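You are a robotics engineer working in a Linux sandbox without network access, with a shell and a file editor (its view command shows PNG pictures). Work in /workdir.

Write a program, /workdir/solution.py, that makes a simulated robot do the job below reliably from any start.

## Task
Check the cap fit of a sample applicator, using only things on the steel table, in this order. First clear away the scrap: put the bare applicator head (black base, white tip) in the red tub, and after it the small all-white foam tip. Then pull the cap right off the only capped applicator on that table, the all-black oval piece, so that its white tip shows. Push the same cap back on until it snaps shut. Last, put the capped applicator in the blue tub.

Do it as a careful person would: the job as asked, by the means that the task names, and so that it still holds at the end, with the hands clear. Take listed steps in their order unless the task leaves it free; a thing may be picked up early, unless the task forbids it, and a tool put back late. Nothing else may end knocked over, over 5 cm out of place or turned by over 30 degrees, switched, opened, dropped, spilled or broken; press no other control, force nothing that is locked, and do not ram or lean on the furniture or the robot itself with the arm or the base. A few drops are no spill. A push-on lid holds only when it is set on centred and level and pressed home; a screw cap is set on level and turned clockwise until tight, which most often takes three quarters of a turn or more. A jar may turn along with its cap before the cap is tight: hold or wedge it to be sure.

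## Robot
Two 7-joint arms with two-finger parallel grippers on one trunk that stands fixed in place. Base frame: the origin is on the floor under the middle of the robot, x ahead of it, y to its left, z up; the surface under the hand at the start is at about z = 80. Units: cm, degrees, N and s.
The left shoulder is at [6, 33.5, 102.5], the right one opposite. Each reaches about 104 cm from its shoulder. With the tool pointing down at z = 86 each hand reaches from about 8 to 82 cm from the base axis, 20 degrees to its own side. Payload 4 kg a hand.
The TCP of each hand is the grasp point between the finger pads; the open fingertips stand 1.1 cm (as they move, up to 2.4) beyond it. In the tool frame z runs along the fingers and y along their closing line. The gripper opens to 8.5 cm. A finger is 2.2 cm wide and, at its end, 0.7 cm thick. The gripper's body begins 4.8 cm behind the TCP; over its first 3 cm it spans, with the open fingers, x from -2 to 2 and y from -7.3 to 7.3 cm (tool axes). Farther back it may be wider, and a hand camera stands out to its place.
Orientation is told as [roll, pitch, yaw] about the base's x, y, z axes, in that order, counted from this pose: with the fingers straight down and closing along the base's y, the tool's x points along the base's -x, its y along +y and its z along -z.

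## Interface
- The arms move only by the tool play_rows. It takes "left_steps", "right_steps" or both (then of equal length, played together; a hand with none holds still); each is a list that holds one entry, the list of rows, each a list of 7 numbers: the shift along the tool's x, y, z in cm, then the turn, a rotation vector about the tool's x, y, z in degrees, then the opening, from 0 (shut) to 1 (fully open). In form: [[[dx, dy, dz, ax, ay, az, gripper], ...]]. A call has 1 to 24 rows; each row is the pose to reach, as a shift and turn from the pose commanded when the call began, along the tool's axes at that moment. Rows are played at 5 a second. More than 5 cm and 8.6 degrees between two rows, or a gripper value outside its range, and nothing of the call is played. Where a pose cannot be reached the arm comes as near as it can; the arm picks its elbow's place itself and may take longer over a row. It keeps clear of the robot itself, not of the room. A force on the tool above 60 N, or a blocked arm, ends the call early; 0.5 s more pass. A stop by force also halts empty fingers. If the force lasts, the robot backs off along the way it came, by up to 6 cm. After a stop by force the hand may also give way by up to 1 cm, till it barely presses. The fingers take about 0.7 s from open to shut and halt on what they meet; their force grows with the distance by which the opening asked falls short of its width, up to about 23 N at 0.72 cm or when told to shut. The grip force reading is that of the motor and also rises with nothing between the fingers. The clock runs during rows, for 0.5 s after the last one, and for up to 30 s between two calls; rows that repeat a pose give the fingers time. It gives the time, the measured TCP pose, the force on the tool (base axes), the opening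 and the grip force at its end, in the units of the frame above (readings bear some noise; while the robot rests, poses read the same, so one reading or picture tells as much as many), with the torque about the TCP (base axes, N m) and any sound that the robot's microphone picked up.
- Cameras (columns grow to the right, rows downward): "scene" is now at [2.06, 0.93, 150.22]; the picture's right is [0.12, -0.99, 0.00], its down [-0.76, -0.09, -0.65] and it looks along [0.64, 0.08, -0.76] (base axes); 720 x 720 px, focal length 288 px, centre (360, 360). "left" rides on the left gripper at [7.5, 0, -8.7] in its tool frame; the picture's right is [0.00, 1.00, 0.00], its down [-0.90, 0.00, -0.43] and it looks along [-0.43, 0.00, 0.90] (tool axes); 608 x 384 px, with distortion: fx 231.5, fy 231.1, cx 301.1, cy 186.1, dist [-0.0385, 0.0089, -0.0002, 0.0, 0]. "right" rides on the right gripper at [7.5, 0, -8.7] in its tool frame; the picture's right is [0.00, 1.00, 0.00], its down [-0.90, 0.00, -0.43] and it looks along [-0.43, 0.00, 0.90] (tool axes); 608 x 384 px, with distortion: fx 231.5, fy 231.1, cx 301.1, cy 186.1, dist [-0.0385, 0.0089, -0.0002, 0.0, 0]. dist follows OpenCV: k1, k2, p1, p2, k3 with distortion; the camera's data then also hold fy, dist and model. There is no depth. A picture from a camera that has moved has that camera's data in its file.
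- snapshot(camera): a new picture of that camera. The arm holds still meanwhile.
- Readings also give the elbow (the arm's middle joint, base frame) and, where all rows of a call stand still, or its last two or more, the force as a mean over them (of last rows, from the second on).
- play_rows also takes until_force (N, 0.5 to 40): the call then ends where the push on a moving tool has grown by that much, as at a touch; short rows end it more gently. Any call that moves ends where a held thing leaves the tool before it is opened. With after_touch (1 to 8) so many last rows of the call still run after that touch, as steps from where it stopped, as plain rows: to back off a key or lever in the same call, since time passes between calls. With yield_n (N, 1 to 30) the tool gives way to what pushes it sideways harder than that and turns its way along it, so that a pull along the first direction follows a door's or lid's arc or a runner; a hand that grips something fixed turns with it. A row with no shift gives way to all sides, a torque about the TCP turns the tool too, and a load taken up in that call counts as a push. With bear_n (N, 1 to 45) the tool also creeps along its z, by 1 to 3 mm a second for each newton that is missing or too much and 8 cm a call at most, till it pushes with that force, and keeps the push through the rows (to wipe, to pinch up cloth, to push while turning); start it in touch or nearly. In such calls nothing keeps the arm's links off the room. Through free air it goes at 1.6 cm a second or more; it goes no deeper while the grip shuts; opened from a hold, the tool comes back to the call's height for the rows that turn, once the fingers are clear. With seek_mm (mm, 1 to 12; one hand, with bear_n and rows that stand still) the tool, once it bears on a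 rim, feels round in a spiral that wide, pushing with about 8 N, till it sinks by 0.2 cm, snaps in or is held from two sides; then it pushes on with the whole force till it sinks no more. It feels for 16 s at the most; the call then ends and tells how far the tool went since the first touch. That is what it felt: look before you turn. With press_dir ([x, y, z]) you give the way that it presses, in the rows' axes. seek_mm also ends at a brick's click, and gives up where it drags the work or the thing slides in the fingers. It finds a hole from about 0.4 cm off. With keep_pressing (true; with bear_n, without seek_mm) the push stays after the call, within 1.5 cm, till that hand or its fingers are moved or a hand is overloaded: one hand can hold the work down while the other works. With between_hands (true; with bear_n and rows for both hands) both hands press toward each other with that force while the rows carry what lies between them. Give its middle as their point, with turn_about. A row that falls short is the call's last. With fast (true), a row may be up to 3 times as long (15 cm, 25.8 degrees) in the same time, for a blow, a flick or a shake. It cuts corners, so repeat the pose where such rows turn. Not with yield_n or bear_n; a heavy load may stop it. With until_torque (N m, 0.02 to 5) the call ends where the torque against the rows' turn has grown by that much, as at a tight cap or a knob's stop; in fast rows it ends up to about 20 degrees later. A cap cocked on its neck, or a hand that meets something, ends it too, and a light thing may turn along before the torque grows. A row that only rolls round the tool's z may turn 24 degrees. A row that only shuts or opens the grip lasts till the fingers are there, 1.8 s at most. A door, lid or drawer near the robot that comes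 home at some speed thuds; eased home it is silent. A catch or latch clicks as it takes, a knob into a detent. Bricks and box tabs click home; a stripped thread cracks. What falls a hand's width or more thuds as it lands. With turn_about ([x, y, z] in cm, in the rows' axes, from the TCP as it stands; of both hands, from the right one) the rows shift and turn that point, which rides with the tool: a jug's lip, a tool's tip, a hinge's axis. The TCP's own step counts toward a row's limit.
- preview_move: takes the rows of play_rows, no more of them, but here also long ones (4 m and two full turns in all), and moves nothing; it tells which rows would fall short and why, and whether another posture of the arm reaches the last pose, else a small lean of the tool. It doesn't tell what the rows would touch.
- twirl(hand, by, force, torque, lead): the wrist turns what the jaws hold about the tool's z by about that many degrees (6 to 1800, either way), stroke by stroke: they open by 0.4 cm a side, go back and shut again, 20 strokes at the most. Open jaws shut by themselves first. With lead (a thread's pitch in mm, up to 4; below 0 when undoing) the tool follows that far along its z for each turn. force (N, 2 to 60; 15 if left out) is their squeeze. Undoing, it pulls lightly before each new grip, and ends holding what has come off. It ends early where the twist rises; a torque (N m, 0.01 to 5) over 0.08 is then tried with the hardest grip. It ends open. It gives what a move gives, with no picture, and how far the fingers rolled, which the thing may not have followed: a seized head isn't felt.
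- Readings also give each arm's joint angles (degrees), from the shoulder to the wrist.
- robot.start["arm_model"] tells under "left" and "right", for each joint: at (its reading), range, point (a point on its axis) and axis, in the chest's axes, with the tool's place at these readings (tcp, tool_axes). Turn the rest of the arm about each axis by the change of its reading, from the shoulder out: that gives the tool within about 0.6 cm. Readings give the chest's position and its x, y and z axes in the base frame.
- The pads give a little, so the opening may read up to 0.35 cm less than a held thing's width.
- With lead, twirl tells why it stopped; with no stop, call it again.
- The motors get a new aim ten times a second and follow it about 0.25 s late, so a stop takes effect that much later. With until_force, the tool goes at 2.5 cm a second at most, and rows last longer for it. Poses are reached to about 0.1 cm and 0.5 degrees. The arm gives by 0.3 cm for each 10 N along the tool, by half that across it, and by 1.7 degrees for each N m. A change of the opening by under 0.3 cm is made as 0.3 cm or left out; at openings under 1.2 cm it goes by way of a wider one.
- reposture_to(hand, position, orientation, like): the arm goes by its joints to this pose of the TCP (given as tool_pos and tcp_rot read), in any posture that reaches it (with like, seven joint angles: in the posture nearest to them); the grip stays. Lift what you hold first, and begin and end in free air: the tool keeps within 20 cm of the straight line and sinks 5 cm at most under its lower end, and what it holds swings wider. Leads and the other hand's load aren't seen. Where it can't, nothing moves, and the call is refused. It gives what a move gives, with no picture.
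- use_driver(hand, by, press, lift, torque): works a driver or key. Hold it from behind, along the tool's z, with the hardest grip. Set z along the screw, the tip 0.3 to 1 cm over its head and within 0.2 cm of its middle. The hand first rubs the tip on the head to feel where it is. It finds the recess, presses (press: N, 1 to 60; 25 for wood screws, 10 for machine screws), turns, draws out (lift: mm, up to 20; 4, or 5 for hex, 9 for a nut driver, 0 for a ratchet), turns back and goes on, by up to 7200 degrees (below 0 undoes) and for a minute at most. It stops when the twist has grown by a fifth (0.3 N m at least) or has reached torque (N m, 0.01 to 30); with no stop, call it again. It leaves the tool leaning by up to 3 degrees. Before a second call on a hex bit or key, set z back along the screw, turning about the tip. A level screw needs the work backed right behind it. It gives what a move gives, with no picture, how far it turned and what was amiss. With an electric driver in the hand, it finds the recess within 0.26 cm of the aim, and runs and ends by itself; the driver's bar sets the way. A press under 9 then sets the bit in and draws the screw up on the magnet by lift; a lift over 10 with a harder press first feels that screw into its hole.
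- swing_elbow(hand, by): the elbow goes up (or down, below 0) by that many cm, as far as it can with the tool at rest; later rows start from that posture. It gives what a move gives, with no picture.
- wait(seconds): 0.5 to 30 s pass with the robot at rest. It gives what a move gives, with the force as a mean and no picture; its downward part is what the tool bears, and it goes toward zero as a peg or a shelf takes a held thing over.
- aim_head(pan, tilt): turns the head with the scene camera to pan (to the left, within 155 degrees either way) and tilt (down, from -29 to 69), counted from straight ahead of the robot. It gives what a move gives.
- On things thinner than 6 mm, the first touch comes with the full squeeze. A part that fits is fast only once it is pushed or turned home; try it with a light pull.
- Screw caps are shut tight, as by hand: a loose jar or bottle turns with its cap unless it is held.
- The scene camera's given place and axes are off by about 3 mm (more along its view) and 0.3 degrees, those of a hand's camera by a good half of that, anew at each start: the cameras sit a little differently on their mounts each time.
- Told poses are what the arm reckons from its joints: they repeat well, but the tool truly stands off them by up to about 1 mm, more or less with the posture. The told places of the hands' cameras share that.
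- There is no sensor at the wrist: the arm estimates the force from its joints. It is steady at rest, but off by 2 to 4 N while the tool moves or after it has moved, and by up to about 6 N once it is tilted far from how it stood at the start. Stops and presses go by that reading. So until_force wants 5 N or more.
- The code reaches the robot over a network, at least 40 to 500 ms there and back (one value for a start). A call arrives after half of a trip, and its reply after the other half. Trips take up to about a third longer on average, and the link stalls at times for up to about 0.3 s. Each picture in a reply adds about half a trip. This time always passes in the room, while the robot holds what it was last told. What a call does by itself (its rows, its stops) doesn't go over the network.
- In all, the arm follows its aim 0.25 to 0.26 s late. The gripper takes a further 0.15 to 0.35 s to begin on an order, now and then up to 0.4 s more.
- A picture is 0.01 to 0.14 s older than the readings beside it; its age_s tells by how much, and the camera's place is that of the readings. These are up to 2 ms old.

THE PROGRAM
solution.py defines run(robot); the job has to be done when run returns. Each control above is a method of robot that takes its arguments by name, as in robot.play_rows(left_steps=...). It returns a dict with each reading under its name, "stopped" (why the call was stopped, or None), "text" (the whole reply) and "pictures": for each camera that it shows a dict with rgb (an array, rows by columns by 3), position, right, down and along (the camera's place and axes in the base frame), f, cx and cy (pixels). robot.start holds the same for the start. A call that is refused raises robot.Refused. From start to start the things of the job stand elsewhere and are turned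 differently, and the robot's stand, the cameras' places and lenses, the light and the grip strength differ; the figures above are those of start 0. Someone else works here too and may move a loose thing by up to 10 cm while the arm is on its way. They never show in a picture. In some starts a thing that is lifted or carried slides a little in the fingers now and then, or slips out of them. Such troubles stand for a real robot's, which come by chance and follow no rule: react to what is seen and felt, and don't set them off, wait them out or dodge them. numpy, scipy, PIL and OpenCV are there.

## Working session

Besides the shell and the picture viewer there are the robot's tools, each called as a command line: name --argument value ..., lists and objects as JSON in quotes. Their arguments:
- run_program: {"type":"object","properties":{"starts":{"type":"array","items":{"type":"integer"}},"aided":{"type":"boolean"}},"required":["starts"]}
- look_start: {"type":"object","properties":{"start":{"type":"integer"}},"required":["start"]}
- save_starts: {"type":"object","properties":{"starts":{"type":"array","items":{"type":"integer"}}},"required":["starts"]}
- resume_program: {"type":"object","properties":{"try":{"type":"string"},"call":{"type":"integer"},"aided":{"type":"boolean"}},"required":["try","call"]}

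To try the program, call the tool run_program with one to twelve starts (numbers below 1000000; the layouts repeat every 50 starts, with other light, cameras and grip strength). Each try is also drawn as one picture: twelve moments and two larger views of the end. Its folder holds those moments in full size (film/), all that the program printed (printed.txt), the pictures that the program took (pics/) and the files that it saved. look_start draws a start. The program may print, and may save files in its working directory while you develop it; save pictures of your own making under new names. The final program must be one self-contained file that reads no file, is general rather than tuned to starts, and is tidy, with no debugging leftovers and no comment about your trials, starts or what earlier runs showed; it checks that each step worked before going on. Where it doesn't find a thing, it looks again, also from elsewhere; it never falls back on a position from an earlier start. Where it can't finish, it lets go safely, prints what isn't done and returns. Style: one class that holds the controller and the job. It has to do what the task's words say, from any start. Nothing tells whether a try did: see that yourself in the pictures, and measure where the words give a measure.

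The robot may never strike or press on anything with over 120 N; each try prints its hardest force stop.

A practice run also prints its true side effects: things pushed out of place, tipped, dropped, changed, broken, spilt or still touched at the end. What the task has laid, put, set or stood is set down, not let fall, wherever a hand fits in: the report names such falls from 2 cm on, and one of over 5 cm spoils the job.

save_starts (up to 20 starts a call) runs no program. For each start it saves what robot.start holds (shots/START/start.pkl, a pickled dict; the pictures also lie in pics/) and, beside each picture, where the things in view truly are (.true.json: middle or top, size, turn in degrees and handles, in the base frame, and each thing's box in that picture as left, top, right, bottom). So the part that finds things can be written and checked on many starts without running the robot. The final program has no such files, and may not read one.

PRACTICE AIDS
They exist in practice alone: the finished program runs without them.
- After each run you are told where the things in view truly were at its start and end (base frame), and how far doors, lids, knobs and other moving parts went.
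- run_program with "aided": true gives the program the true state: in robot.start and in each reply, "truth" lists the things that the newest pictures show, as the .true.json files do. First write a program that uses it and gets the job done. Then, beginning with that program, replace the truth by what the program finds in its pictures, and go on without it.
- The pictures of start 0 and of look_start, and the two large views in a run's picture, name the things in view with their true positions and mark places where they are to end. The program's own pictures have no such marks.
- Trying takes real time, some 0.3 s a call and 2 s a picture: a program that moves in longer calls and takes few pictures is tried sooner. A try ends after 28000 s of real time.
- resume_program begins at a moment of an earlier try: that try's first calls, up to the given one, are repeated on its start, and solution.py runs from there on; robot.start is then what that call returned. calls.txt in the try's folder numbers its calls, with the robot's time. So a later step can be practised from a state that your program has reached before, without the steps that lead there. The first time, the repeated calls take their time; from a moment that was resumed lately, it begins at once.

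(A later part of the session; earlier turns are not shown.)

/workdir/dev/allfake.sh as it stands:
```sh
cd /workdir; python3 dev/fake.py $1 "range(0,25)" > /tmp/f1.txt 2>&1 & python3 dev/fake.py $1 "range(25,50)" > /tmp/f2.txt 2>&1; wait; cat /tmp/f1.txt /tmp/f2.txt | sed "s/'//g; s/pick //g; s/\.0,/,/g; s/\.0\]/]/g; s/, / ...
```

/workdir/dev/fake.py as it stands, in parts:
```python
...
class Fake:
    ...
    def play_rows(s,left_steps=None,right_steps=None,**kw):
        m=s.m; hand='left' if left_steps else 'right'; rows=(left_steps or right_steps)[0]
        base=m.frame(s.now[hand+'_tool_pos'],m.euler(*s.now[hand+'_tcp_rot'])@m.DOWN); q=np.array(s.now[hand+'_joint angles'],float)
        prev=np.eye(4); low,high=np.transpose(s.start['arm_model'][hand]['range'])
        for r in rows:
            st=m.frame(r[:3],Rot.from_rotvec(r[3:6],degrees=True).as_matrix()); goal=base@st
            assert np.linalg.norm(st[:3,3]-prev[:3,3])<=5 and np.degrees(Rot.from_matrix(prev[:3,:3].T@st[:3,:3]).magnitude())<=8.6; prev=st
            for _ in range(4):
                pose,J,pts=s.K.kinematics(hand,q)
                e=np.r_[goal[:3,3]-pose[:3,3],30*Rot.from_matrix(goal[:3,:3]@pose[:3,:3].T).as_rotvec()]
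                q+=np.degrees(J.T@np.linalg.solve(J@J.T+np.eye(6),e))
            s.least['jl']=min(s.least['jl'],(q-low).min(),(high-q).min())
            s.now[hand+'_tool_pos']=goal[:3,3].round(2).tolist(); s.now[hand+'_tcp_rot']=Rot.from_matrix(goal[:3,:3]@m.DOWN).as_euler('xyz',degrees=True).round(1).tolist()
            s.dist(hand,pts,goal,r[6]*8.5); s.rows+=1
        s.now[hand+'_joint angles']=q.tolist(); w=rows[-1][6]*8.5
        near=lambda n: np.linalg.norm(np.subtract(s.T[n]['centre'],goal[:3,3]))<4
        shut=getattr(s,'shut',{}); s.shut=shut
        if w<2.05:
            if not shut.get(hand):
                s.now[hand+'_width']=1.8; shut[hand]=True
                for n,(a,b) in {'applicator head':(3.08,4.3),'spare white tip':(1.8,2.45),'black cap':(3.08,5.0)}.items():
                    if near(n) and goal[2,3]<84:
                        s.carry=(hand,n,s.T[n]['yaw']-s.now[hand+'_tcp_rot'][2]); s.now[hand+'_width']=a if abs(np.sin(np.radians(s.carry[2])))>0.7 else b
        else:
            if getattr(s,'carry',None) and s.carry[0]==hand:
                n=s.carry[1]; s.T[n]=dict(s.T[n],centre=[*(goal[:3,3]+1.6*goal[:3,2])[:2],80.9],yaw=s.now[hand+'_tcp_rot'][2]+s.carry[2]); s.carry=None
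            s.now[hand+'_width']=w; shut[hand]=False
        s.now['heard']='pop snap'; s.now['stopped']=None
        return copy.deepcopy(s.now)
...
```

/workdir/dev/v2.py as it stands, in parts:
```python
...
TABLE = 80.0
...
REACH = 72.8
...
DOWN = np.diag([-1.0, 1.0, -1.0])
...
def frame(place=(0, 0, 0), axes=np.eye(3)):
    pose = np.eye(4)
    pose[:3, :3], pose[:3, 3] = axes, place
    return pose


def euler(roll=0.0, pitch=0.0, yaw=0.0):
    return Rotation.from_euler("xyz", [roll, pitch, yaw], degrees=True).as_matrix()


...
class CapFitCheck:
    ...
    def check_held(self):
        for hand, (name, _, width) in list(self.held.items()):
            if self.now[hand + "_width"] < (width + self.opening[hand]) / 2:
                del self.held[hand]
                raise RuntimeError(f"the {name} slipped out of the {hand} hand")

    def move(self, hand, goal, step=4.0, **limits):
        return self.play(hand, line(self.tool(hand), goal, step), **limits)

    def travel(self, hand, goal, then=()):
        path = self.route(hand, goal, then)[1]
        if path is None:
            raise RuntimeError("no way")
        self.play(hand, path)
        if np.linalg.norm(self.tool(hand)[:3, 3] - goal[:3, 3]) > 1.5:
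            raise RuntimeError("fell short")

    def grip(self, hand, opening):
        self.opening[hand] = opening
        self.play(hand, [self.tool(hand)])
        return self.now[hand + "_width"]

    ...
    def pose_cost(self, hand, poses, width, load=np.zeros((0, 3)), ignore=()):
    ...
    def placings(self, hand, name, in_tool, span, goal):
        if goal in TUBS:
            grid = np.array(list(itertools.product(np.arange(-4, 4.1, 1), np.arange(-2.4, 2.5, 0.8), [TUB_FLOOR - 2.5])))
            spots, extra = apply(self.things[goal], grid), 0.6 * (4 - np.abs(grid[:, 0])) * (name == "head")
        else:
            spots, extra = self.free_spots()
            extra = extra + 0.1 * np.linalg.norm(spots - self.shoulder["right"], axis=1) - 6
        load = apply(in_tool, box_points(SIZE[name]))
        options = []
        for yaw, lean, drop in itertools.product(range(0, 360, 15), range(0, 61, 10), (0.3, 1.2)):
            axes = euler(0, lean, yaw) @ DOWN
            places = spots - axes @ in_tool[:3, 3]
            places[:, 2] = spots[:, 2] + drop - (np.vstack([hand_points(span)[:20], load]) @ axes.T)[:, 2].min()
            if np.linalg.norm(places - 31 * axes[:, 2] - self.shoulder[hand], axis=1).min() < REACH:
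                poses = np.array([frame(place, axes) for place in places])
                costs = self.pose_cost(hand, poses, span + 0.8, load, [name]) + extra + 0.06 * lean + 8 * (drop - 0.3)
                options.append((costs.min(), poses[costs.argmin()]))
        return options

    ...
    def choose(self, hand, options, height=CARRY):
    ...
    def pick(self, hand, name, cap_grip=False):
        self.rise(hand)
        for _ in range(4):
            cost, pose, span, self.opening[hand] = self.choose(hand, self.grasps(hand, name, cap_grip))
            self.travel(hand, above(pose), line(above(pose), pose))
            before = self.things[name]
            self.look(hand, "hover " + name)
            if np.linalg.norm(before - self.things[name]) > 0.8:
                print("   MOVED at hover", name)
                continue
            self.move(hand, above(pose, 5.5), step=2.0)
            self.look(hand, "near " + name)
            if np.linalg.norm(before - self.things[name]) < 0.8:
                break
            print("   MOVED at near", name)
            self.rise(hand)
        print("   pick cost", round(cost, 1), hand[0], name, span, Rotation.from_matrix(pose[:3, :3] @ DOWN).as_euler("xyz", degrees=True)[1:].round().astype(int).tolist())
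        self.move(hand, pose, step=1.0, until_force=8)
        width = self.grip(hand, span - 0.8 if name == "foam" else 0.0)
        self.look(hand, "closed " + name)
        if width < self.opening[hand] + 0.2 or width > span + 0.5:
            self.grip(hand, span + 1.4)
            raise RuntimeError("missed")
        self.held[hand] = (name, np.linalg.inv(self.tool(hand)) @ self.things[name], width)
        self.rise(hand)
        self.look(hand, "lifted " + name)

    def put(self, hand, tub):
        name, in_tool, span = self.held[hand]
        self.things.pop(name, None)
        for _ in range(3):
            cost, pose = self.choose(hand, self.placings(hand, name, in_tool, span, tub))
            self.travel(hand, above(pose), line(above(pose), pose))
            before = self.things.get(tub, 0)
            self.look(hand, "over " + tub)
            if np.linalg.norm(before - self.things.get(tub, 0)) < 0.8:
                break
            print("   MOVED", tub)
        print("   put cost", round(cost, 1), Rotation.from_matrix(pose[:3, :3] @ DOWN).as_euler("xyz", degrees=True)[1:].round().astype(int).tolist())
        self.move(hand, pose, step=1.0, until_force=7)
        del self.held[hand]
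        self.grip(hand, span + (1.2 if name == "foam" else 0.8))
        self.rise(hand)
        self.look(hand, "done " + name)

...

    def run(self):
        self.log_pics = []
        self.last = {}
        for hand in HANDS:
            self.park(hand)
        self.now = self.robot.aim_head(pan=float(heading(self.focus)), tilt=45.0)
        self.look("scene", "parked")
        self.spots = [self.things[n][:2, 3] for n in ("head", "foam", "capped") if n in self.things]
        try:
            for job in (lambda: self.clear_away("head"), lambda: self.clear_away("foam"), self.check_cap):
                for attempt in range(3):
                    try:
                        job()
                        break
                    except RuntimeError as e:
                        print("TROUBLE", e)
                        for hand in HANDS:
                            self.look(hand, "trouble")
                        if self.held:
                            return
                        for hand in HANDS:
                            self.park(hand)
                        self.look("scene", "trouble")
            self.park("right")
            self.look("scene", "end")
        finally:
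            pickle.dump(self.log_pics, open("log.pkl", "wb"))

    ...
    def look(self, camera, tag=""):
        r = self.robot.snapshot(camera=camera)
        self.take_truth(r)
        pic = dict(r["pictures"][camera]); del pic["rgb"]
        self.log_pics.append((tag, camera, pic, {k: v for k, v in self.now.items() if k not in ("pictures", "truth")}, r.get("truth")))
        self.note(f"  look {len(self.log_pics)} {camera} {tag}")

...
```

```bash
cd /workdir && cp dev/v2.py solution.py
```

```text
(no output)
```

run_program --starts '[1,6,8,9,13,16,17,20,28,30,46,48]' --aided true

```text
start 1: the program ran to its end; ended at 150 s after 77 calls; force stops 0; side effects: none; picture: runs/010_start1/film.png
truly, at the start (base frame, cm): applicator head middle [62.0, 9.8, 80.7], turned 0.0 degrees; reject tub middle [78.1, 6.6, 82.5], turned -101.0 degrees; spare white tip middle [68.0, 3.0, 80.6], turned 0.0 degrees; capped applicator middle [62.0, -10.2, 80.9], turned 0.0 degrees; sample tub middle [74.7, -24.0, 82.5], turned -134.0 degrees; black cap middle [62.0, -10.9, 80.9], turned 0.0 degrees
truly, at the end (base frame, cm): applicator head middle [79.6, 7.5, 81.1], turned -93.0 degrees; reject tub middle [78.1, 6.6, 82.5], turned -101.0 degrees; spare white tip middle [78.0, 5.6, 81.2], turned -1.0 degrees; capped applicator middle [74.8, -24.1, 81.3], turned -138.0 degrees; sample tub middle [74.7, -24.0, 82.5], turned -134.0 degrees; empty tray middle [70.6, -58.0, 80.7], turned -90.0 degrees
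truly, parts that move: spray bottle trigger turns from 0 (shut) to 20 (open) degrees: -0 at the start, -0 to -0 on the way, -0 at the end; inspection lamp switch slides from 0 (shut) to 2 (open) mm: -0 at the start, -0 to -0 on the way, -0 at the end
   pick cost 2.6 r head 3.1 [20, -90]
   put cost 6.0 [40, 180]
   pick cost 12.3 r foam 2.8 [10, 180]
   put cost 13.0 [30, 180]
   pick cost 0.6 r capped 3.1 [0, -90]
   work cost 14.8
   put cost 3.9 [10, 135]

start 6: the program ran to its end; ended at 125 s after 74 calls; force stops 0; side effects: none; picture: runs/010_start6/film.png
truly, at the start (base frame, cm): applicator head middle [54.3, -33.4, 80.7], turned -45.0 degrees; reject tub middle [72.9, -47.6, 82.5], turned -117.0 degrees; spare white tip middle [53.7, -42.4, 80.6], turned -45.0 degrees; capped applicator middle [40.2, -47.5, 80.9], turned -45.0 degrees; sample tub middle [38.1, -66.1, 82.5], turned -68.0 degrees; black cap middle [39.7, -48.0, 80.9], turned -45.0 degrees; spray bottle trigger middle [67.4, -66.4, 102.5], turned to -0.0 degrees (shut 0.0, open 20.0)
truly, at the end (base frame, cm): applicator head middle [74.4, -47.2, 81.6], turned 173.0 degrees; reject tub middle [72.9, -47.6, 82.5], turned -117.0 degrees; capped applicator middle [38.4, -65.9, 81.3], turned -60.0 degrees; sample tub middle [38.1, -66.1, 82.5], turned -68.0 degrees; black cap middle [37.7, -66.3, 81.3], turned -60.0 degrees; empty tray middle [12.4, -87.4, 80.7], turned -135.0 degrees; spray bottle middle [64.8, -69.0, 93.5], turned -135.0 degrees; ink pad middle [48.1, -90.5, 80.8], turned -45.0 degrees
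truly, parts that move: spray bottle trigger turns from 0 (shut) to 20 (open) degrees: -0 at the start, -0 to -0 on the way, -0 at the end; inspection lamp switch slides from 0 (shut) to 2 (open) mm: -0 at the start, -0 to -0 on the way, -0 at the end
   pick cost 1.7 r head 3.1 [0, -135]
   put cost 5.2 [30, 150]
   pick cost 0.5 r foam 2.1 [0, -135]
   put cost 5.8 [0, 150]
   pick cost 0.4 r capped 3.1 [0, -135]
   work cost 2.6
   put cost 3.6 [0, -150]

start 8: the program ran to its end; ended at 136 s after 77 calls; force stops 0; side effects: none; picture: runs/010_start8/film.png
truly, at the start (base frame, cm): applicator head middle [57.0, 14.8, 80.7], turned 0.0 degrees; reject tub middle [76.5, 5.3, 82.5], turned 20.0 degrees; spare white tip middle [63.0, 8.0, 80.6], turned 0.0 degrees; capped applicator middle [57.0, -5.2, 80.9], turned 0.0 degrees; sample tub middle [77.5, -18.2, 82.5], turned 100.0 degrees; black cap middle [57.0, -5.9, 80.9], turned 0.0 degrees
truly, at the end (base frame, cm): applicator head middle [75.2, 4.8, 81.1], turned -58.0 degrees; reject tub middle [76.5, 5.3, 82.5], turned 20.0 degrees; spare white tip middle [79.1, 8.3, 81.0], turned 76.0 degrees; capped applicator middle [78.4, -17.9, 81.3], turned -88.0 degrees; sample tub middle [77.5, -18.2, 82.5], turned 100.0 degrees; empty tray middle [65.6, -53.0, 80.7], turned -90.0 degrees
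truly, parts that move: spray bottle trigger turns from 0 (shut) to 20 (open) degrees: -0 at the start, -0 to -0 on the way, -0 at the end; inspection lamp switch slides from 0 (shut) to 2 (open) mm: -0 at the start, -0 to -0 on the way, -0 at the end
   pick cost 4.1 r head 3.1 [30, -90]
   put cost 12.5 [30, -150]
   pick cost 12.3 r foam 2.8 [10, 180]
   put cost 11.2 [40, -105]
   pick cost 0.3 r capped 3.1 [0, -90]
   work cost 15.7
   put cost 4.4 [20, 180]

start 9: the program ran to its end; ended at 121 s after 77 calls; force stops 0; side effects: none; picture: runs/010_start9/film.png
truly, at the start (base frame, cm): applicator head middle [67.0, 4.8, 80.7], turned 0.0 degrees; reject tub middle [93.5, 8.7, 82.5], turned -89.0 degrees; spare white tip middle [73.0, -2.0, 80.6], turned 0.0 degrees; capped applicator middle [67.0, -15.2, 80.9], turned 0.0 degrees; sample tub middle [84.9, -24.8, 82.5], turned -64.0 degrees; black cap middle [67.0, -15.9, 80.9], turned 0.0 degrees
truly, at the end (base frame, cm): reject tub middle [93.6, 8.8, 82.5], turned -89.0 degrees; capped applicator middle [86.0, -24.5, 81.3], turned -80.0 degrees; sample tub middle [84.9, -24.8, 82.5], turned -64.0 degrees
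truly, parts that move: inspection lamp switch slides from 0 (shut) to 2 (open) mm: -0 at the start, -0 to -0 on the way, -0 at the end
   pick cost 2.7 r head 3.1 [20, -90]
   put cost 18.2 [50, -150]
   pick cost 7.0 r foam 2.1 [30, -90]
   put cost 36.6 [50, -165]
   pick cost 0.6 r capped 3.1 [0, -90]
   work cost 11.6
   put cost 6.5 [20, -165]

start 13: the program ran to its end; ended at 129 s after 77 calls; force stops 0; side effects: none; picture: runs/010_start13/film.png
truly, at the start (base frame, cm): applicator head middle [67.0, 9.8, 80.7], turned 0.0 degrees; reject tub middle [92.4, 8.1, 82.5], turned 11.0 degrees; spare white tip middle [73.0, 3.0, 80.6], turned 0.0 degrees; capped applicator middle [67.0, -10.2, 80.9], turned 0.0 degrees; sample tub middle [85.5, -12.5, 82.5], turned 32.0 degrees; black cap middle [67.0, -10.9, 80.9], turned 0.0 degrees
truly, at the end (base frame, cm): reject tub middle [93.3, 8.4, 82.5], turned 11.0 degrees; capped applicator middle [85.4, -14.4, 81.3], turned -79.0 degrees; sample tub middle [85.5, -12.5, 82.5], turned 32.0 degrees
truly, parts that move: inspection lamp switch slides from 0 (shut) to 2 (open) mm: -0 at the start, -0 to -0 on the way, -0 at the end
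   pick cost 3.6 r head 3.1 [30, -90]
   put cost 18.8 [50, -165]
  SHIFT 28.6 reject tub [92.4, 8.1, 82.5] 11.0 -> [93.3, 8.4, 82.5] 11.0 0 hand right [88.33, 7.36, 85.5]
   pick cost 10.8 r foam 2.1 [30, -90]
   put cost 23.7 [50, -150]
   pick cost 0.8 r capped 3.1 [0, -90]
   work cost 15.7
   put cost 15.8 [20, -165]

start 16: the program ran to its end; ended at 156 s after 90 calls; force stops 0; side effects: none; picture: runs/010_start16/film.png
truly, at the start (base frame, cm): applicator head middle [57.0, 4.8, 80.7], turned 0.0 degrees; reject tub middle [51.9, -5.9, 82.5], turned 176.0 degrees; spare white tip middle [63.0, -2.0, 80.6], turned 0.0 degrees; capped applicator middle [57.0, -15.2, 80.9], turned 0.0 degrees; sample tub middle [75.3, -24.6, 82.5], turned -158.0 degrees; black cap middle [57.0, -15.9, 80.9], turned 0.0 degrees
truly, at the end (base frame, cm): applicator head middle [50.8, -6.8, 81.1], turned -15.0 degrees; reject tub middle [51.9, -5.9, 82.5], turned 176.0 degrees; spare white tip middle [54.1, -4.4, 81.0], turned 61.0 degrees; capped applicator middle [75.7, -25.5, 81.3], turned -147.0 degrees; sample tub middle [75.3, -24.6, 82.5], turned -158.0 degrees; empty tray middle [65.6, -63.0, 80.7], turned -90.0 degrees
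truly, parts that move: spray bottle trigger turns from 0 (shut) to 20 (open) degrees: -0 at the start, -0 to -0 on the way, -0 at the end; inspection lamp switch slides from 0 (shut) to 2 (open) mm: -0 at the start, -0 to -0 on the way, -0 at the end
   pick cost 5.1 r head 3.1 [20, -90]
   put cost 3.6 [0, -105]
   pick cost 16.1 r foam 2.8 [0, 180]
TROUBLE missed
   pick cost 16.4 r foam 2.8 [0, 180]
   put cost 4.5 [10, -120]
   pick cost 0.2 r capped 3.1 [0, -90]
   work cost 19.3
   put cost 5.7 [10, 120]

start 17: the program ran to its end; ended at 163 s after 78 calls; force stops 0; side effects: none; picture: runs/010_start17/film.png
truly, at the start (base frame, cm): applicator head middle [62.0, 9.8, 80.7], turned 0.0 degrees; reject tub middle [78.2, 8.6, 82.5], turned 86.0 degrees; spare white tip middle [68.0, 3.0, 80.6], turned 0.0 degrees; capped applicator middle [62.0, -10.2, 80.9], turned 0.0 degrees; sample tub middle [72.8, -10.1, 82.5], turned -92.0 degrees; black cap middle [62.0, -10.9, 80.9], turned 0.0 degrees
truly, at the end (base frame, cm): applicator head middle [79.5, 11.0, 81.1], turned -66.0 degrees; reject tub middle [78.2, 8.6, 82.5], turned 86.0 degrees; spare white tip middle [80.3, 6.2, 81.0], turned -15.0 degrees; capped applicator middle [73.0, -10.3, 81.3], turned -91.0 degrees; sample tub middle [72.8, -10.1, 82.5], turned -92.0 degrees; empty tray middle [70.6, -58.0, 80.7], turned -90.0 degrees
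truly, parts that move: spray bottle trigger turns from 0 (shut) to 20 (open) degrees: -0 at the start, -0 to -0 on the way, -0 at the end; inspection lamp switch slides from 0 (shut) to 2 (open) mm: -0 at the start, -0 to -0 on the way, -0 at the end
   pick cost 2.4 r head 3.1 [10, -90]
   put cost 5.9 [40, -165]
   pick cost 22.0 r foam 2.8 [10, 180]
   put cost 10.8 [40, 165]
   pick cost 15.5 r capped 3.1 [0, -90]
   work cost 15.3
   put cost 3.0 [10, 180]

start 20: the program ran to its end; ended at 126 s after 77 calls; force stops 0; side effects: none; picture: runs/010_start20/film.png
truly, at the start (base frame, cm): applicator head middle [57.0, 4.8, 80.7], turned 0.0 degrees; reject tub middle [67.7, 9.3, 82.5], turned 3.0 degrees; spare white tip middle [63.0, -2.0, 80.6], turned 0.0 degrees; capped applicator middle [57.0, -15.2, 80.9], turned 0.0 degrees; sample tub middle [70.8, -29.8, 82.5], turned -30.0 degrees; black cap middle [57.0, -15.9, 80.9], turned 0.0 degrees
truly, at the end (base frame, cm): applicator head middle [67.6, 10.9, 81.1], turned -89.0 degrees; reject tub middle [67.7, 9.3, 82.5], turned 3.0 degrees; spare white tip middle [66.2, 8.7, 81.1], turned 34.0 degrees; capped applicator middle [70.9, -29.4, 81.3], turned -30.0 degrees; sample tub middle [70.8, -29.8, 82.5], turned -30.0 degrees; empty tray middle [65.6, -63.0, 80.7], turned -90.0 degrees; black cap middle [70.6, -30.1, 81.3], turned -30.0 degrees
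truly, parts that move: inspection lamp switch slides from 0 (shut) to 2 (open) mm: -0 at the start, -0 to -0 on the way, -0 at the end; spray bottle trigger turns from 0 (shut) to 20 (open) degrees: -0 at the start, -0 to -0 on the way, -0 at the end
   pick cost 12.2 r head 4.4 [0, 0]
   put cost 6.6 [30, -90]
   pick cost 0.2 r foam 2.1 [0, -90]
   put cost 6.1 [30, -90]
   pick cost 0.2 r capped 3.1 [0, -90]
   work cost 7.1
   put cost 2.7 [0, -120]

start 28: the program ran to its end; ended at 151 s after 92 calls; force stops 0; side effects: none; picture: runs/010_start28/film.png
truly, at the start (base frame, cm): applicator head middle [62.0, 4.8, 80.7], turned 0.0 degrees; reject tub middle [83.6, -5.7, 82.5], turned -93.0 degrees; spare white tip middle [68.0, -2.0, 80.6], turned 0.0 degrees; capped applicator middle [62.0, -15.2, 80.9], turned 0.0 degrees; sample tub middle [70.8, -21.3, 82.5], turned -89.0 degrees; black cap middle [62.0, -15.9, 80.9], turned 0.0 degrees
truly, at the end (base frame, cm): applicator head middle [83.0, -5.7, 81.1], turned -115.0 degrees; reject tub middle [83.6, -5.7, 82.5], turned -93.0 degrees; capped applicator middle [71.0, -21.5, 81.3], turned -90.0 degrees; sample tub middle [70.8, -21.3, 82.5], turned -89.0 degrees; empty tray middle [70.6, -63.0, 80.7], turned -90.0 degrees
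truly, parts that move: inspection lamp switch slides from 0 (shut) to 2 (open) mm: -0 at the start, -0 to -0 on the way, -0 at the end
   pick cost 3.0 r head 3.1 [20, -90]
   put cost 5.6 [30, 180]
   pick cost 3.1 r foam 2.1 [10, -90]
   put cost 12.5 [40, -165]
   pick cost 11.1 r capped 5.0 [0, 180]
   put cost 2.1 [10, 180]
   pick cost 2.6 r capped 3.1 [10, -90]
   work cost 15.0
   put cost 2.3 [0, 180]

start 30: the program ran to its end; ended at 120 s after 78 calls; force stops 0; side effects: none; picture: runs/010_start30/film.png
truly, at the start (base frame, cm): applicator head middle [62.0, 9.8, 80.7], turned 0.0 degrees; reject tub middle [77.4, 9.8, 82.5], turned -97.0 degrees; spare white tip middle [68.0, 3.0, 80.6], turned 0.0 degrees; capped applicator middle [62.0, -10.2, 80.9], turned 0.0 degrees; sample tub middle [76.6, -10.9, 82.5], turned 28.0 degrees; black cap middle [62.0, -10.9, 80.9], turned 0.0 degrees
truly, at the end (base frame, cm): applicator head middle [78.9, 11.0, 81.1], turned -88.0 degrees; reject tub middle [77.4, 9.8, 82.5], turned -97.0 degrees; spare white tip middle [77.7, 8.5, 81.0], turned -9.0 degrees; capped applicator middle [76.4, -12.0, 81.3], turned -151.0 degrees; sample tub middle [76.6, -10.9, 82.5], turned 28.0 degrees; empty tray middle [70.6, -58.0, 80.7], turned -90.0 degrees
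truly, parts that move: spray bottle trigger turns from 0 (shut) to 20 (open) degrees: -0 at the start, -0 to -0 on the way, -0 at the end; inspection lamp switch slides from 0 (shut) to 2 (open) mm: -0 at the start, -0 to -0 on the way, -0 at the end
   pick cost 2.6 r head 3.1 [10, -90]
   put cost 6.0 [40, 180]
   pick cost 12.3 r foam 2.8 [10, 180]
   put cost 13.8 [30, 180]
   pick cost 12.3 r capped 3.1 [0, -90]
   work cost 15.1
   put cost 9.6 [30, 120]

start 46: the program ran to its end; ended at 130 s after 75 calls; force stops 0; side effects: none; picture: runs/010_start46/film.png
truly, at the start (base frame, cm): applicator head middle [54.3, -33.4, 80.7], turned -45.0 degrees; reject tub middle [63.1, -51.9, 82.5], turned 160.0 degrees; spare white tip middle [53.7, -42.4, 80.6], turned -45.0 degrees; capped applicator middle [40.2, -47.5, 80.9], turned -45.0 degrees; sample tub middle [47.0, -67.6, 82.5], turned -37.0 degrees; black cap middle [39.7, -48.0, 80.9], turned -45.0 degrees; spray bottle middle [64.8, -69.0, 93.5], turned -135.0 degrees
truly, at the end (base frame, cm): applicator head middle [61.2, -51.8, 81.1], turned -44.0 degrees; reject tub middle [63.1, -51.9, 82.5], turned 160.0 degrees; capped applicator middle [47.2, -67.2, 81.3], turned -30.0 degrees; sample tub middle [47.0, -67.6, 82.5], turned -37.0 degrees; black cap middle [46.8, -67.8, 81.3], turned -30.0 degrees; empty tray middle [12.4, -87.4, 80.7], turned -135.0 degrees; ink pad middle [48.1, -90.5, 80.8], turned -45.0 degrees
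truly, parts that move: inspection lamp switch slides from 0 (shut) to 2 (open) mm: -0 at the start, -0 to -0 on the way, -0 at the end; spray bottle trigger turns from 0 (shut) to 20 (open) degrees: -0 at the start, -0 to -0 on the way, -0 at the end
   pick cost 4.1 r head 3.1 [0, 45]
   put cost 4.5 [0, 45]
   pick cost 10.5 r foam 2.8 [0, 135]
   put cost 6.3 [30, -135]
   pick cost 0.3 r capped 3.1 [0, -135]
   work cost 4.2
   put cost 4.4 [0, -120]

start 48: the program ran to its end; ended at 162 s after 76 calls; force stops 0; side effects: none; picture: runs/010_start48/film.png
truly, at the start (base frame, cm): applicator head middle [67.0, 4.8, 80.7], turned 0.0 degrees; reject tub middle [91.7, 10.6, 82.5], turned -6.0 degrees; spare white tip middle [73.0, -2.0, 80.6], turned 0.0 degrees; capped applicator middle [67.0, -15.2, 80.9], turned 0.0 degrees; sample tub middle [79.5, -27.4, 82.5], turned -62.0 degrees; black cap middle [67.0, -15.9, 80.9], turned 0.0 degrees
truly, at the end (base frame, cm): applicator head middle [90.8, 12.1, 81.1], turned -72.0 degrees; reject tub middle [92.5, 10.7, 82.5], turned -5.0 degrees; capped applicator middle [79.6, -27.5, 81.3], turned -58.0 degrees; sample tub middle [79.5, -27.4, 82.5], turned -62.0 degrees
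truly, parts that move: spray bottle trigger turns from 0 (shut) to 20 (open) degrees: -0 at the start, -0 to -0 on the way, -0 at the end; inspection lamp switch slides from 0 (shut) to 2 (open) mm: -0 at the start, -0 to -0 on the way, -0 at the end
   pick cost 2.7 r head 3.1 [20, -90]
   put cost 16.2 [50, -165]
  SHIFT 33.6 reject tub [91.7, 10.6, 82.5] -6.0 -> [92.5, 10.7, 82.5] -5.0 0 hand right [88.6, 10.87, 85.8]
   pick cost 7.1 r foam 2.1 [30, -90]
   put cost 28.1 [50, -165]
   pick cost 0.6 r capped 3.1 [0, -90]
   work cost 11.6
   put cost 5.5 [10, -150]
```

```bash
cd /workdir; grep -n -A12 "hover foam" runs/010_start16/trace.txt | cut -c1-260 | head -40; echo; grep -B2 -A6 "over red" runs/010_start13/trace.txt | cut -c1-260; echo;  grep -B2 -A6 "over red" runs/010_start48/trace.txt | cut -c1-260 | head -9; for s in 1 8 17 30 46 20; do grep -B1 -A3 "closed" runs/010_start$s/trace.txt | grep -v look | sed 's/ q .* ez [0-9.]*//' | cut -c1-220 | head -6; echo; done
```

```text
20:  look 8 right hover foam
21-45.5 r [62.98, -1.99, 85.46] [0.1, 0.1, -179.9] w 4.29 g 0.2 F [1.3, -0.1, 1.9] q [26, 56, -7, 51, 6, 72, -31] ez 125.82   
22-  look 9 right near foam
23-47.5 r [63.03, -1.95, 82.47] [-0.4, 0.1, -179.9] w 4.29 g 0.0 F [-0.3, 0.3, 1.5] q [26, 58, -7, 54, 6, 68, -31] ez 124.89   
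24-49.4 r [63.02, -1.94, 82.5] [-0.4, 0.1, -179.9] w 2.18 g 9.1 F [-0.5, 0.6, 0.9] q [26, 58, -7, 54, 6, 68, -31] ez 124.91   
25-  look 10 right closed foam
26-50.7 r [63.02, -1.94, 82.5] [-0.4, 0.1, -179.9] w 4.25 g 0.1 F [-0.5, 0.4, 0.8] q [26, 58, -7, 54, 6, 68, -31] ez 124.91   
27-  look 11 left trouble
28-  look 12 right trouble
29-52.7 r [62.99, -2.03, 90.53] [-0.5, 0.2, -179.9] w 4.25 g 0.2 F [-0.2, -0.6, -0.3] q [26, 54, -7, 47, 5, 79, -31] ez 127.39   
30-56.5 r [37.97, -49.17, 107.23] [0.2, 0.0, 179.7] w 4.25 g 0.1 F [-0.5, 0.3, 0.3] q [-25, 7, 2, 94, 0, 79, 27] ez 144.31   
31-  look 13 scene trouble
32-65.5 r [62.87, -1.75, 90.39] [0.3, -0.1, -179.9] w 4.25 g 0.1 F [0.0, -0.6, 0.1] q [26, 54, -7, 46, 6, 80, -31] ez 127.0   
33:  look 14 right hover foam
34-66.9 r [62.98, -1.91, 85.55] [-0.3, -0.1, -179.9] w 4.25 g 0.0 F [0.2, -1.2, 1.8] q [25, 56, -9, 51, 7, 73, -32] ez 125.81   
35-  look 15 right near foam
36-68.9 r [62.94, -1.92, 82.37] [-0.3, 0.0, -179.8] w 4.25 g 0.0 F [1.3, -2.5, 2.5] q [25, 58, -8, 54, 7, 68, -32] ez 124.69   
37-70.8 r [63.0, -1.85, 82.49] [0.0, 0.3, -179.9] w 2.22 g 8.5 F [-0.3, -0.4, 3.3] q [25, 58, -8, 54, 8, 68, -32] ez 124.81   
38-  look 16 right closed foam
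39-72.6 r [62.98, -1.86, 90.38] [0.0, 0.3, -179.9] w 2.22 g 8.4 F [-1.0, -0.5, -1.4] q [26, 54, -8, 47, 7, 79, -32] ez 127.21  [spare w in r [-0.1, 0.0, 1.9] y0.0 t96]  
40-  look 17 right lifted foam
41-78.0 r [53.18, -5.8, 90.58] [0.1, 9.9, -120.1] w 2.22 g 8.5 F [1.5, -1.8, 1.4] q [11, 36, -27, 88, 14, 51, 20] ez 136.49  [spare w in r [-0.0, -0.0, 1.9] y60.0 t96]  
42-  look 18 right over red
43-81.6 r [53.75, -4.68, 83.47] [-0.1, 10.2, -120.0] w 2.22 g 8.7 F [1.8, 0.5, 1.0] q [13, 43, -24, 90, 17, 42, 18] ez 133.41  [applica in r [-3.7, -1.5, 1.7] y-15.0 t99] [spare w in r [-0.0, -0.0, 1.9] y60.0 t96]  
44-82.8 r [53.76, -4.67, 83.47] [-0.1, 10.2, -120.0] w 3.39 g 0.0 F [1.7, 0.5, 1.1] q [13, 43, -24, 90, 17, 42, 18] ez 133.41   
45-84.3 r [53.17, -5.78, 90.5] [-0.1, 10.1, -120.0] w 3.39 g 0.0 F [0.4, 1.1, 0.2] q [10, 36, -27, 88, 14, 51, 21] ez 136.51   

  look 5 right lifted head
24.6 r [82.57, 5.77, 90.42] [0.6, 50.1, -164.5] w 3.08 g 20.3 F [-2.8, 0.0, -1.8] q [42, 58, 24, 62, -11, 14, -12] ez 124.49  [applica in r [-1.5, -0.0, 1.3] y-76.0 t118]  
  look 6 right over red
28.6 r [88.33, 7.36, 85.5] [-0.2, 50.1, -165.1] w 3.08 g 20.0 F [-1.9, 0.7, 0.7] q [37, 70, 24, 43, -12, 20, -14] ez 116.39  [applica in r [-0.6, -0.1, 0.4] y-75.0 t77]  
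30.5 r [88.36, 7.46, 85.53] [-0.4, 49.7, -165.3] w 3.92 g 0.0 F [-1.2, 0.5, -3.0] q [37, 70, 23, 42, -12, 21, -14] ez 116.31   
32.0 r [82.68, 5.88, 90.36] [-0.5, 49.8, -165.3] w 3.92 g 0.1 F [-1.9, 1.4, -3.2] q [41, 58, 23, 62, -11, 14, -12] ez 124.51   
  look 7 right done head
36.2 r [73.03, -1.55, 90.56] [0.4, 30.0, -89.7] w 3.6 g 0.3 F [0.4, 1.9, -1.9] q [5, 67, -36, 33, 5, 74, 71] ez 119.41   
  look 8 right hover foam
--
  look 11 right lifted foam
47.0 r [85.56, 5.16, 90.58] [0.2, 49.8, -149.9] w 1.64 g 9.6 F [-0.9, 3.1, -4.2] q [22, 60, -5, 56, -5, 16, 12] ez 123.82  [spare w in r [-1.2, -0.0, 1.8] y-61.0 t116]  
  look 12 right over red
51.5 r [91.57, 8.59, 84.71] [-0.1, 50.2, -150.1] w 1.64 g 9.3 F [-3.1, 2.8, -3.0] q [24, 77, -3, 27, -5, 26, 10] ez 112.1  [applica in r [-5.3, 0.4, -0.7] y-42.0 t99] [spare w in r [-1.2, -0.1, 1.9] y-60.0 t116]  
52.7 r [91.59, 8.6, 84.64] [-0.1, 50.3, -150.1] w 2.84 g 0.2 F [-2.5, 3.0, -2.9] q [24, 77, -3, 27, -5, 26, 10] ez 112.1   
54.5 r [85.53, 5.01, 90.52] [-0.1, 50.3, -150.1] w 2.84 g 0.0 F [-3.4, 2.4, -2.9] q [21, 60, -6, 57, -5, 14, 12] ez 123.91   
  look 13 right done foam
58.9 r [66.93, -11.28, 90.54] [-0.2, -0.2, -89.9] w 4.64 g 0.1 F [-0.7, -0.6, -0.7] q [16, 54, -11, 47, 9, 80, 66] ez 127.12   
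  look 14 right hover capped

  look 5 right lifted head
28.9 r [83.28, 9.44, 90.62] [0.3, 50.4, -165.1] w 3.08 g 36.1 F [-1.0, -1.4, -2.6] q [44, 62, 26, 54, -9, 19, -19] ez 122.1  [applica in r [-1.6, 0.1, 1.5] y-76.0 t129]  
  look 6 right over red
33.6 r [88.6, 10.87, 85.8] [0.2, 49.8, -164.6] w 3.08 g 35.9 F [-1.5, -2.1, -0.6] q [38, 74, 26, 32, -10, 28, -19] ez 113.6  [applica in r [-1.2, 0.1, 0.7] y-75.0 t105]  
35.1 r [88.6, 10.88, 85.83] [0.2, 49.8, -164.6] w 4.0 g 0.1 F [-1.7, -2.1, -0.1] q [38, 74, 26, 32, -10, 28, -19] ez 113.6   
37.1 r [83.29, 9.49, 90.53] [0.2, 49.8, -164.6] w 4.0 g 0.0 F [-1.0, -1.5, -1.9] q [43, 62, 25, 54, -9, 20, -18] ez 122.2   
  look 7 right done head
42.5 r [73.02, -6.59, 90.46] [-0.1, 30.2, -90.4] w 3.6 g 0.0 F [0.4, 1.0, -1.6] q [-1, 66, -39, 38, 6, 74, 74] ez 120.2   
  look 8 right hover foam
19.9 r [61.94, 10.84, 82.58] [-0.2, 19.9, -90.1] w 3.13 g 43.3 F [-0.3, -0.9, 0.8]   
22.4 r [61.98, 7.92, 90.4] [-0.3, 19.9, -90.1] w 3.13 g 43.1 F [0.2, -0.6, 0.5]  [applica in r [-1.7, 0.0, 1.4] y1.0 t99]  
27.8 r [73.72, 7.67, 90.61] [-0.2, 39.9, 179.7] w 3.13 g 42.4 F [-0.5, -2.0, 1.9]  [applica in r [-1.7, -0.0, 1.3] y-88.0 t119]  
--
46.6 r [68.03, 3.03, 82.58] [0.1, 10.0, 179.9] w 2.23 g 8.4 F [0.1, -1.4, 2.1]   
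49.1 r [66.62, 3.02, 90.48] [0.1, 10.1, 179.9] w 2.23 g 8.2 F [1.2, -1.1, 0.1]  [spare w in r [-0.3, -0.1, 2.0] y1.0 t99]  

20.3 r [57.0, 15.51, 82.71] [-0.2, 29.8, -90.3] w 3.13 g 33.8 F [-1.2, -2.1, 2.0]   
22.3 r [56.89, 11.01, 90.43] [-0.2, 29.8, -90.3] w 3.13 g 33.3 F [-0.4, -1.1, 0.7]  [applica in r [-1.6, 0.1, 1.3] y-2.0 t99]  
25.9 r [71.46, 3.17, 90.6] [0.0, 29.8, -150.2] w 3.13 g 33.6 F [-1.8, -2.7, 0.1]  [applica in r [-1.5, 0.0, 1.3] y-62.0 t99]  
--
42.9 r [63.01, 7.98, 82.62] [-0.1, 10.0, -179.8] w 2.27 g 6.8 F [-2.2, -1.0, 3.0]   
44.9 r [61.61, 7.9, 90.43] [-0.1, 10.0, -179.8] w 2.27 g 7.1 F [-0.8, -1.2, 0.5]  [spare w in r [-0.4, 0.1, 2.0] y1.0 t95]  

24.4 r [62.07, 10.85, 82.66] [0.0, 9.6, -89.9] w 3.12 g 39.8 F [1.0, -0.8, 0.3]   
27.3 r [62.04, 9.52, 90.44] [-0.1, 9.6, -89.9] w 3.12 g 40.0 F [1.4, 0.7, -0.7]  [applica in r [-1.3, -0.0, 1.7] y-1.0 t99]  
32.6 r [74.65, 9.29, 90.55] [-0.2, 40.2, -165.5] w 3.12 g 39.8 F [0.7, 1.1, -1.8]  [applica in r [-1.3, 0.0, 1.8] y-77.0 t129]  
--
53.6 r [68.01, 3.01, 82.66] [0.3, 10.1, -179.9] w 2.24 g 8.0 F [-0.2, 0.6, -0.4]   
56.2 r [66.55, 3.0, 90.4] [0.3, 10.1, -179.9] w 2.24 g 8.8 F [0.6, 0.7, 0.1]  [spare w in r [-0.3, -0.0, 2.1] y1.0 t97]  

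19.3 r [62.01, 10.84, 82.55] [0.1, 10.1, -90.2] w 3.12 g 32.0 F [-0.3, -0.3, 1.0]   
21.0 r [61.91, 9.44, 90.4] [0.0, 10.0, -90.2] w 3.12 g 31.7 F [0.6, 1.2, 1.3]  [applica in r [-1.3, -0.0, 1.6] y-1.0 t99]  
25.4 r [73.69, 10.79, 90.53] [0.2, 40.0, -179.9] w 3.12 g 32.6 F [-1.6, -0.2, 0.4]  [applica in r [-1.3, -0.0, 1.6] y-92.0 t129]  
--
39.1 r [68.11, 3.04, 82.53] [0.0, 10.2, -179.9] w 2.28 g 7.6 F [-0.1, -0.3, 2.1]   
40.8 r [66.58, 3.07, 90.52] [0.0, 10.2, -179.8] w 2.28 g 8.0 F [-0.1, -0.7, 0.2]  [spare w in r [-0.4, 0.1, 2.0] y2.0 t97]  

20.5 r [55.0, -32.75, 82.41] [0.0, 0.3, 44.6] w 3.08 g 32.2 F [-1.1, 0.1, 3.0]   
22.5 r [55.02, -32.66, 90.49] [0.0, 0.4, 44.6] w 3.08 g 32.3 F [0.8, 0.0, 1.5]  [applica in r [0.9, -0.0, 1.7] y-45.0 t99]  
27.0 r [61.69, -51.25, 90.44] [-0.1, -0.1, 45.0] w 3.08 g 31.8 F [-0.2, -0.8, 1.5]  [applica in r [0.8, 0.0, 1.7] y-44.0 t99]  
--
44.7 r [53.69, -42.38, 82.47] [-0.3, -0.2, 134.9] w 2.23 g 7.5 F [0.0, 0.7, 0.5]   
46.6 r [53.61, -42.45, 90.48] [-0.4, -0.2, 134.9] w 2.23 g 7.7 F [-0.2, -1.2, 0.4]  [spare w in r [0.0, 0.1, 1.9] y-45.0 t92]  

19.5 r [57.03, 4.77, 82.26] [-0.1, 0.0, 0.3] w 4.48 g 28.5 F [-0.3, 1.9, -0.5]   
21.4 r [57.01, 4.76, 90.5] [0.0, -0.1, 0.2] w 4.48 g 28.1 F [-0.4, 1.8, -1.6]  [applica in r [0.0, -0.1, 1.5] y0.0 t96]  
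28.1 r [62.36, -5.05, 91.93] [0.0, 14.7, -90.2] w 4.48 g 27.8 F [-2.0, 0.4, 0.8]  [applica in r [-0.0, -0.1, 1.5] y-90.0 t95]  
--
46.6 r [62.99, -1.67, 82.56] [0.1, -0.3, -90.0] w 1.68 g 9.2 F [0.3, 0.7, 0.0]   
48.1 r [63.02, -1.64, 90.46] [-0.2, -0.1, -89.6] w 1.68 g 9.0 F [1.0, 0.8, 0.7]  [spare w in r [-0.4, -0.0, 2.0] y0.0 t97]  
```

```bash
cd /workdir && python3 - <<'E'
s=open('dev/v2.py').read()
s=s.replace('''            if self.now[hand + "_width"] < (width + self.opening[hand]) / 2:''','''            if not self.gripping(hand):''')
s=s.replace('''    def move(self, hand''','''    def gripping(self, hand):
        return self.now[hand + "_grasp_force"] > 3 and self.now[hand + "_width"] > 0.8

    def move(self, hand''')
s=s.replace("if width < self.opening[hand] + 0.2 or width > span + 0.5:","if not self.gripping(hand) or width > span + 0.5:")
s=s.replace("self.grip(hand, span - 0.8 if name","self.grip(hand, 0.62 * span if name")
s=s.replace('''        self.move(hand, pose, step=1.0, until_force=7)
        del self''','''        self.move(hand, frame((0, 0, 5.5)) @ pose, step=2.5)
        self.move(hand, pose, step=1.0, until_force=7)
        del self''')
s=s.replace('''costs = self.pose_cost(hand, poses, span + 0.8, load, [name]) + extra''','''costs = self.pose_cost(hand, poses, span + 0.8, load, [name]) + extra
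                costs += 1000 * (np.linalg.norm(places + (0, 0, 5.5) - 31 * axes[:, 2] - self.shoulder[hand], axis=1) > REACH + 0.3)
                costs = costs''')
s=s.replace('''        try:
            for job in''','''        self.survey()
        try:
            for job in''')
s=s.replace('''    def run(self):''','''    def survey(self):
        target = np.r_[np.mean(self.spots, 0), TABLE]
        rng = np.random.default_rng(int(self.now["clock"] * 10))
        target[:2] += rng.uniform(-5, 5, 2)
        options = []
        for yaw, lean in itertools.product(range(0, 360, 30), (10, 25, 40)):
            pose = frame(target, euler(0, lean, yaw) @ DOWN) @ frame((0, 0, -20))
            options.append((self.pose_cost("right", pose[None], 8.5)[0] + 0.05 * lean + rng.uniform(0, 3), pose))
        self.travel("right", self.choose("right", options, None)[1])
        self.look("right", "survey")

    def run(self):''')
open('dev/v2.py','w').write(s)
s=open('dev/fake.py').read()
s=s.replace("        s.now['heard']=","        s.now[hand+'_grasp_force']=20 if shut[hand] else 0\n        s.now['heard']=")
open('dev/fake.py','w').write(s)
E
export OMP_NUM_THREADS=1; python3 dev/fake.py dev/v2.py "[9,13,48,6]" | cut -c1-300; cp dev/v2.py solution.py
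```

```text
9 5s rows 334 {'lamp': 9.6, 'bottle': 7.8, 'jl': 17.8} pick 2.5 r head 3.1 [20, -90] put 18.2 [50, -150] pick 7.0 r foam 2.1 [30, -90] put 38.4 [50, -165] pick 0.6 r capped 3.1 [0, -90] work 9.6 put 6.5 [20, -165] {}
13 5s rows 343 {'lamp': 10.1, 'bottle': 5.9, 'jl': 23.3} pick 3.6 r head 3.1 [30, -90] put 17.8 [50, -165] pick 10.8 r foam 2.1 [30, -90] put 25.8 [50, -165] pick 0.8 r capped 3.1 [0, -90] work 14.8 put 15.8 [20, 180] {}
48 6s rows 333 {'lamp': 4.3, 'bottle': 12.8, 'jl': 17.9} pick 2.6 r head 3.1 [20, -90] put 15.9 [50, -150] pick 7.0 r foam 2.1 [30, -90] put 29.3 [50, -165] pick 0.6 r capped 3.1 [0, -90] work 9.0 put 5.6 [10, -150] {}
6 13s rows 298 {'lamp': 3.5, 'bottle': 7.8, 'jl': 25.3} pick 1.3 r head 3.1 [0, -135] put 5.1 [30, 150] pick 0.5 r foam 2.1 [0, -135] put 8.3 [20, -135] pick 0.4 r capped 3.1 [0, -135] work 2.5 put 3.8 [0, -150] {'lamp': ('right', [75.0, -45.0, 89.0], [0.0, 20.0, -135.0])}
```

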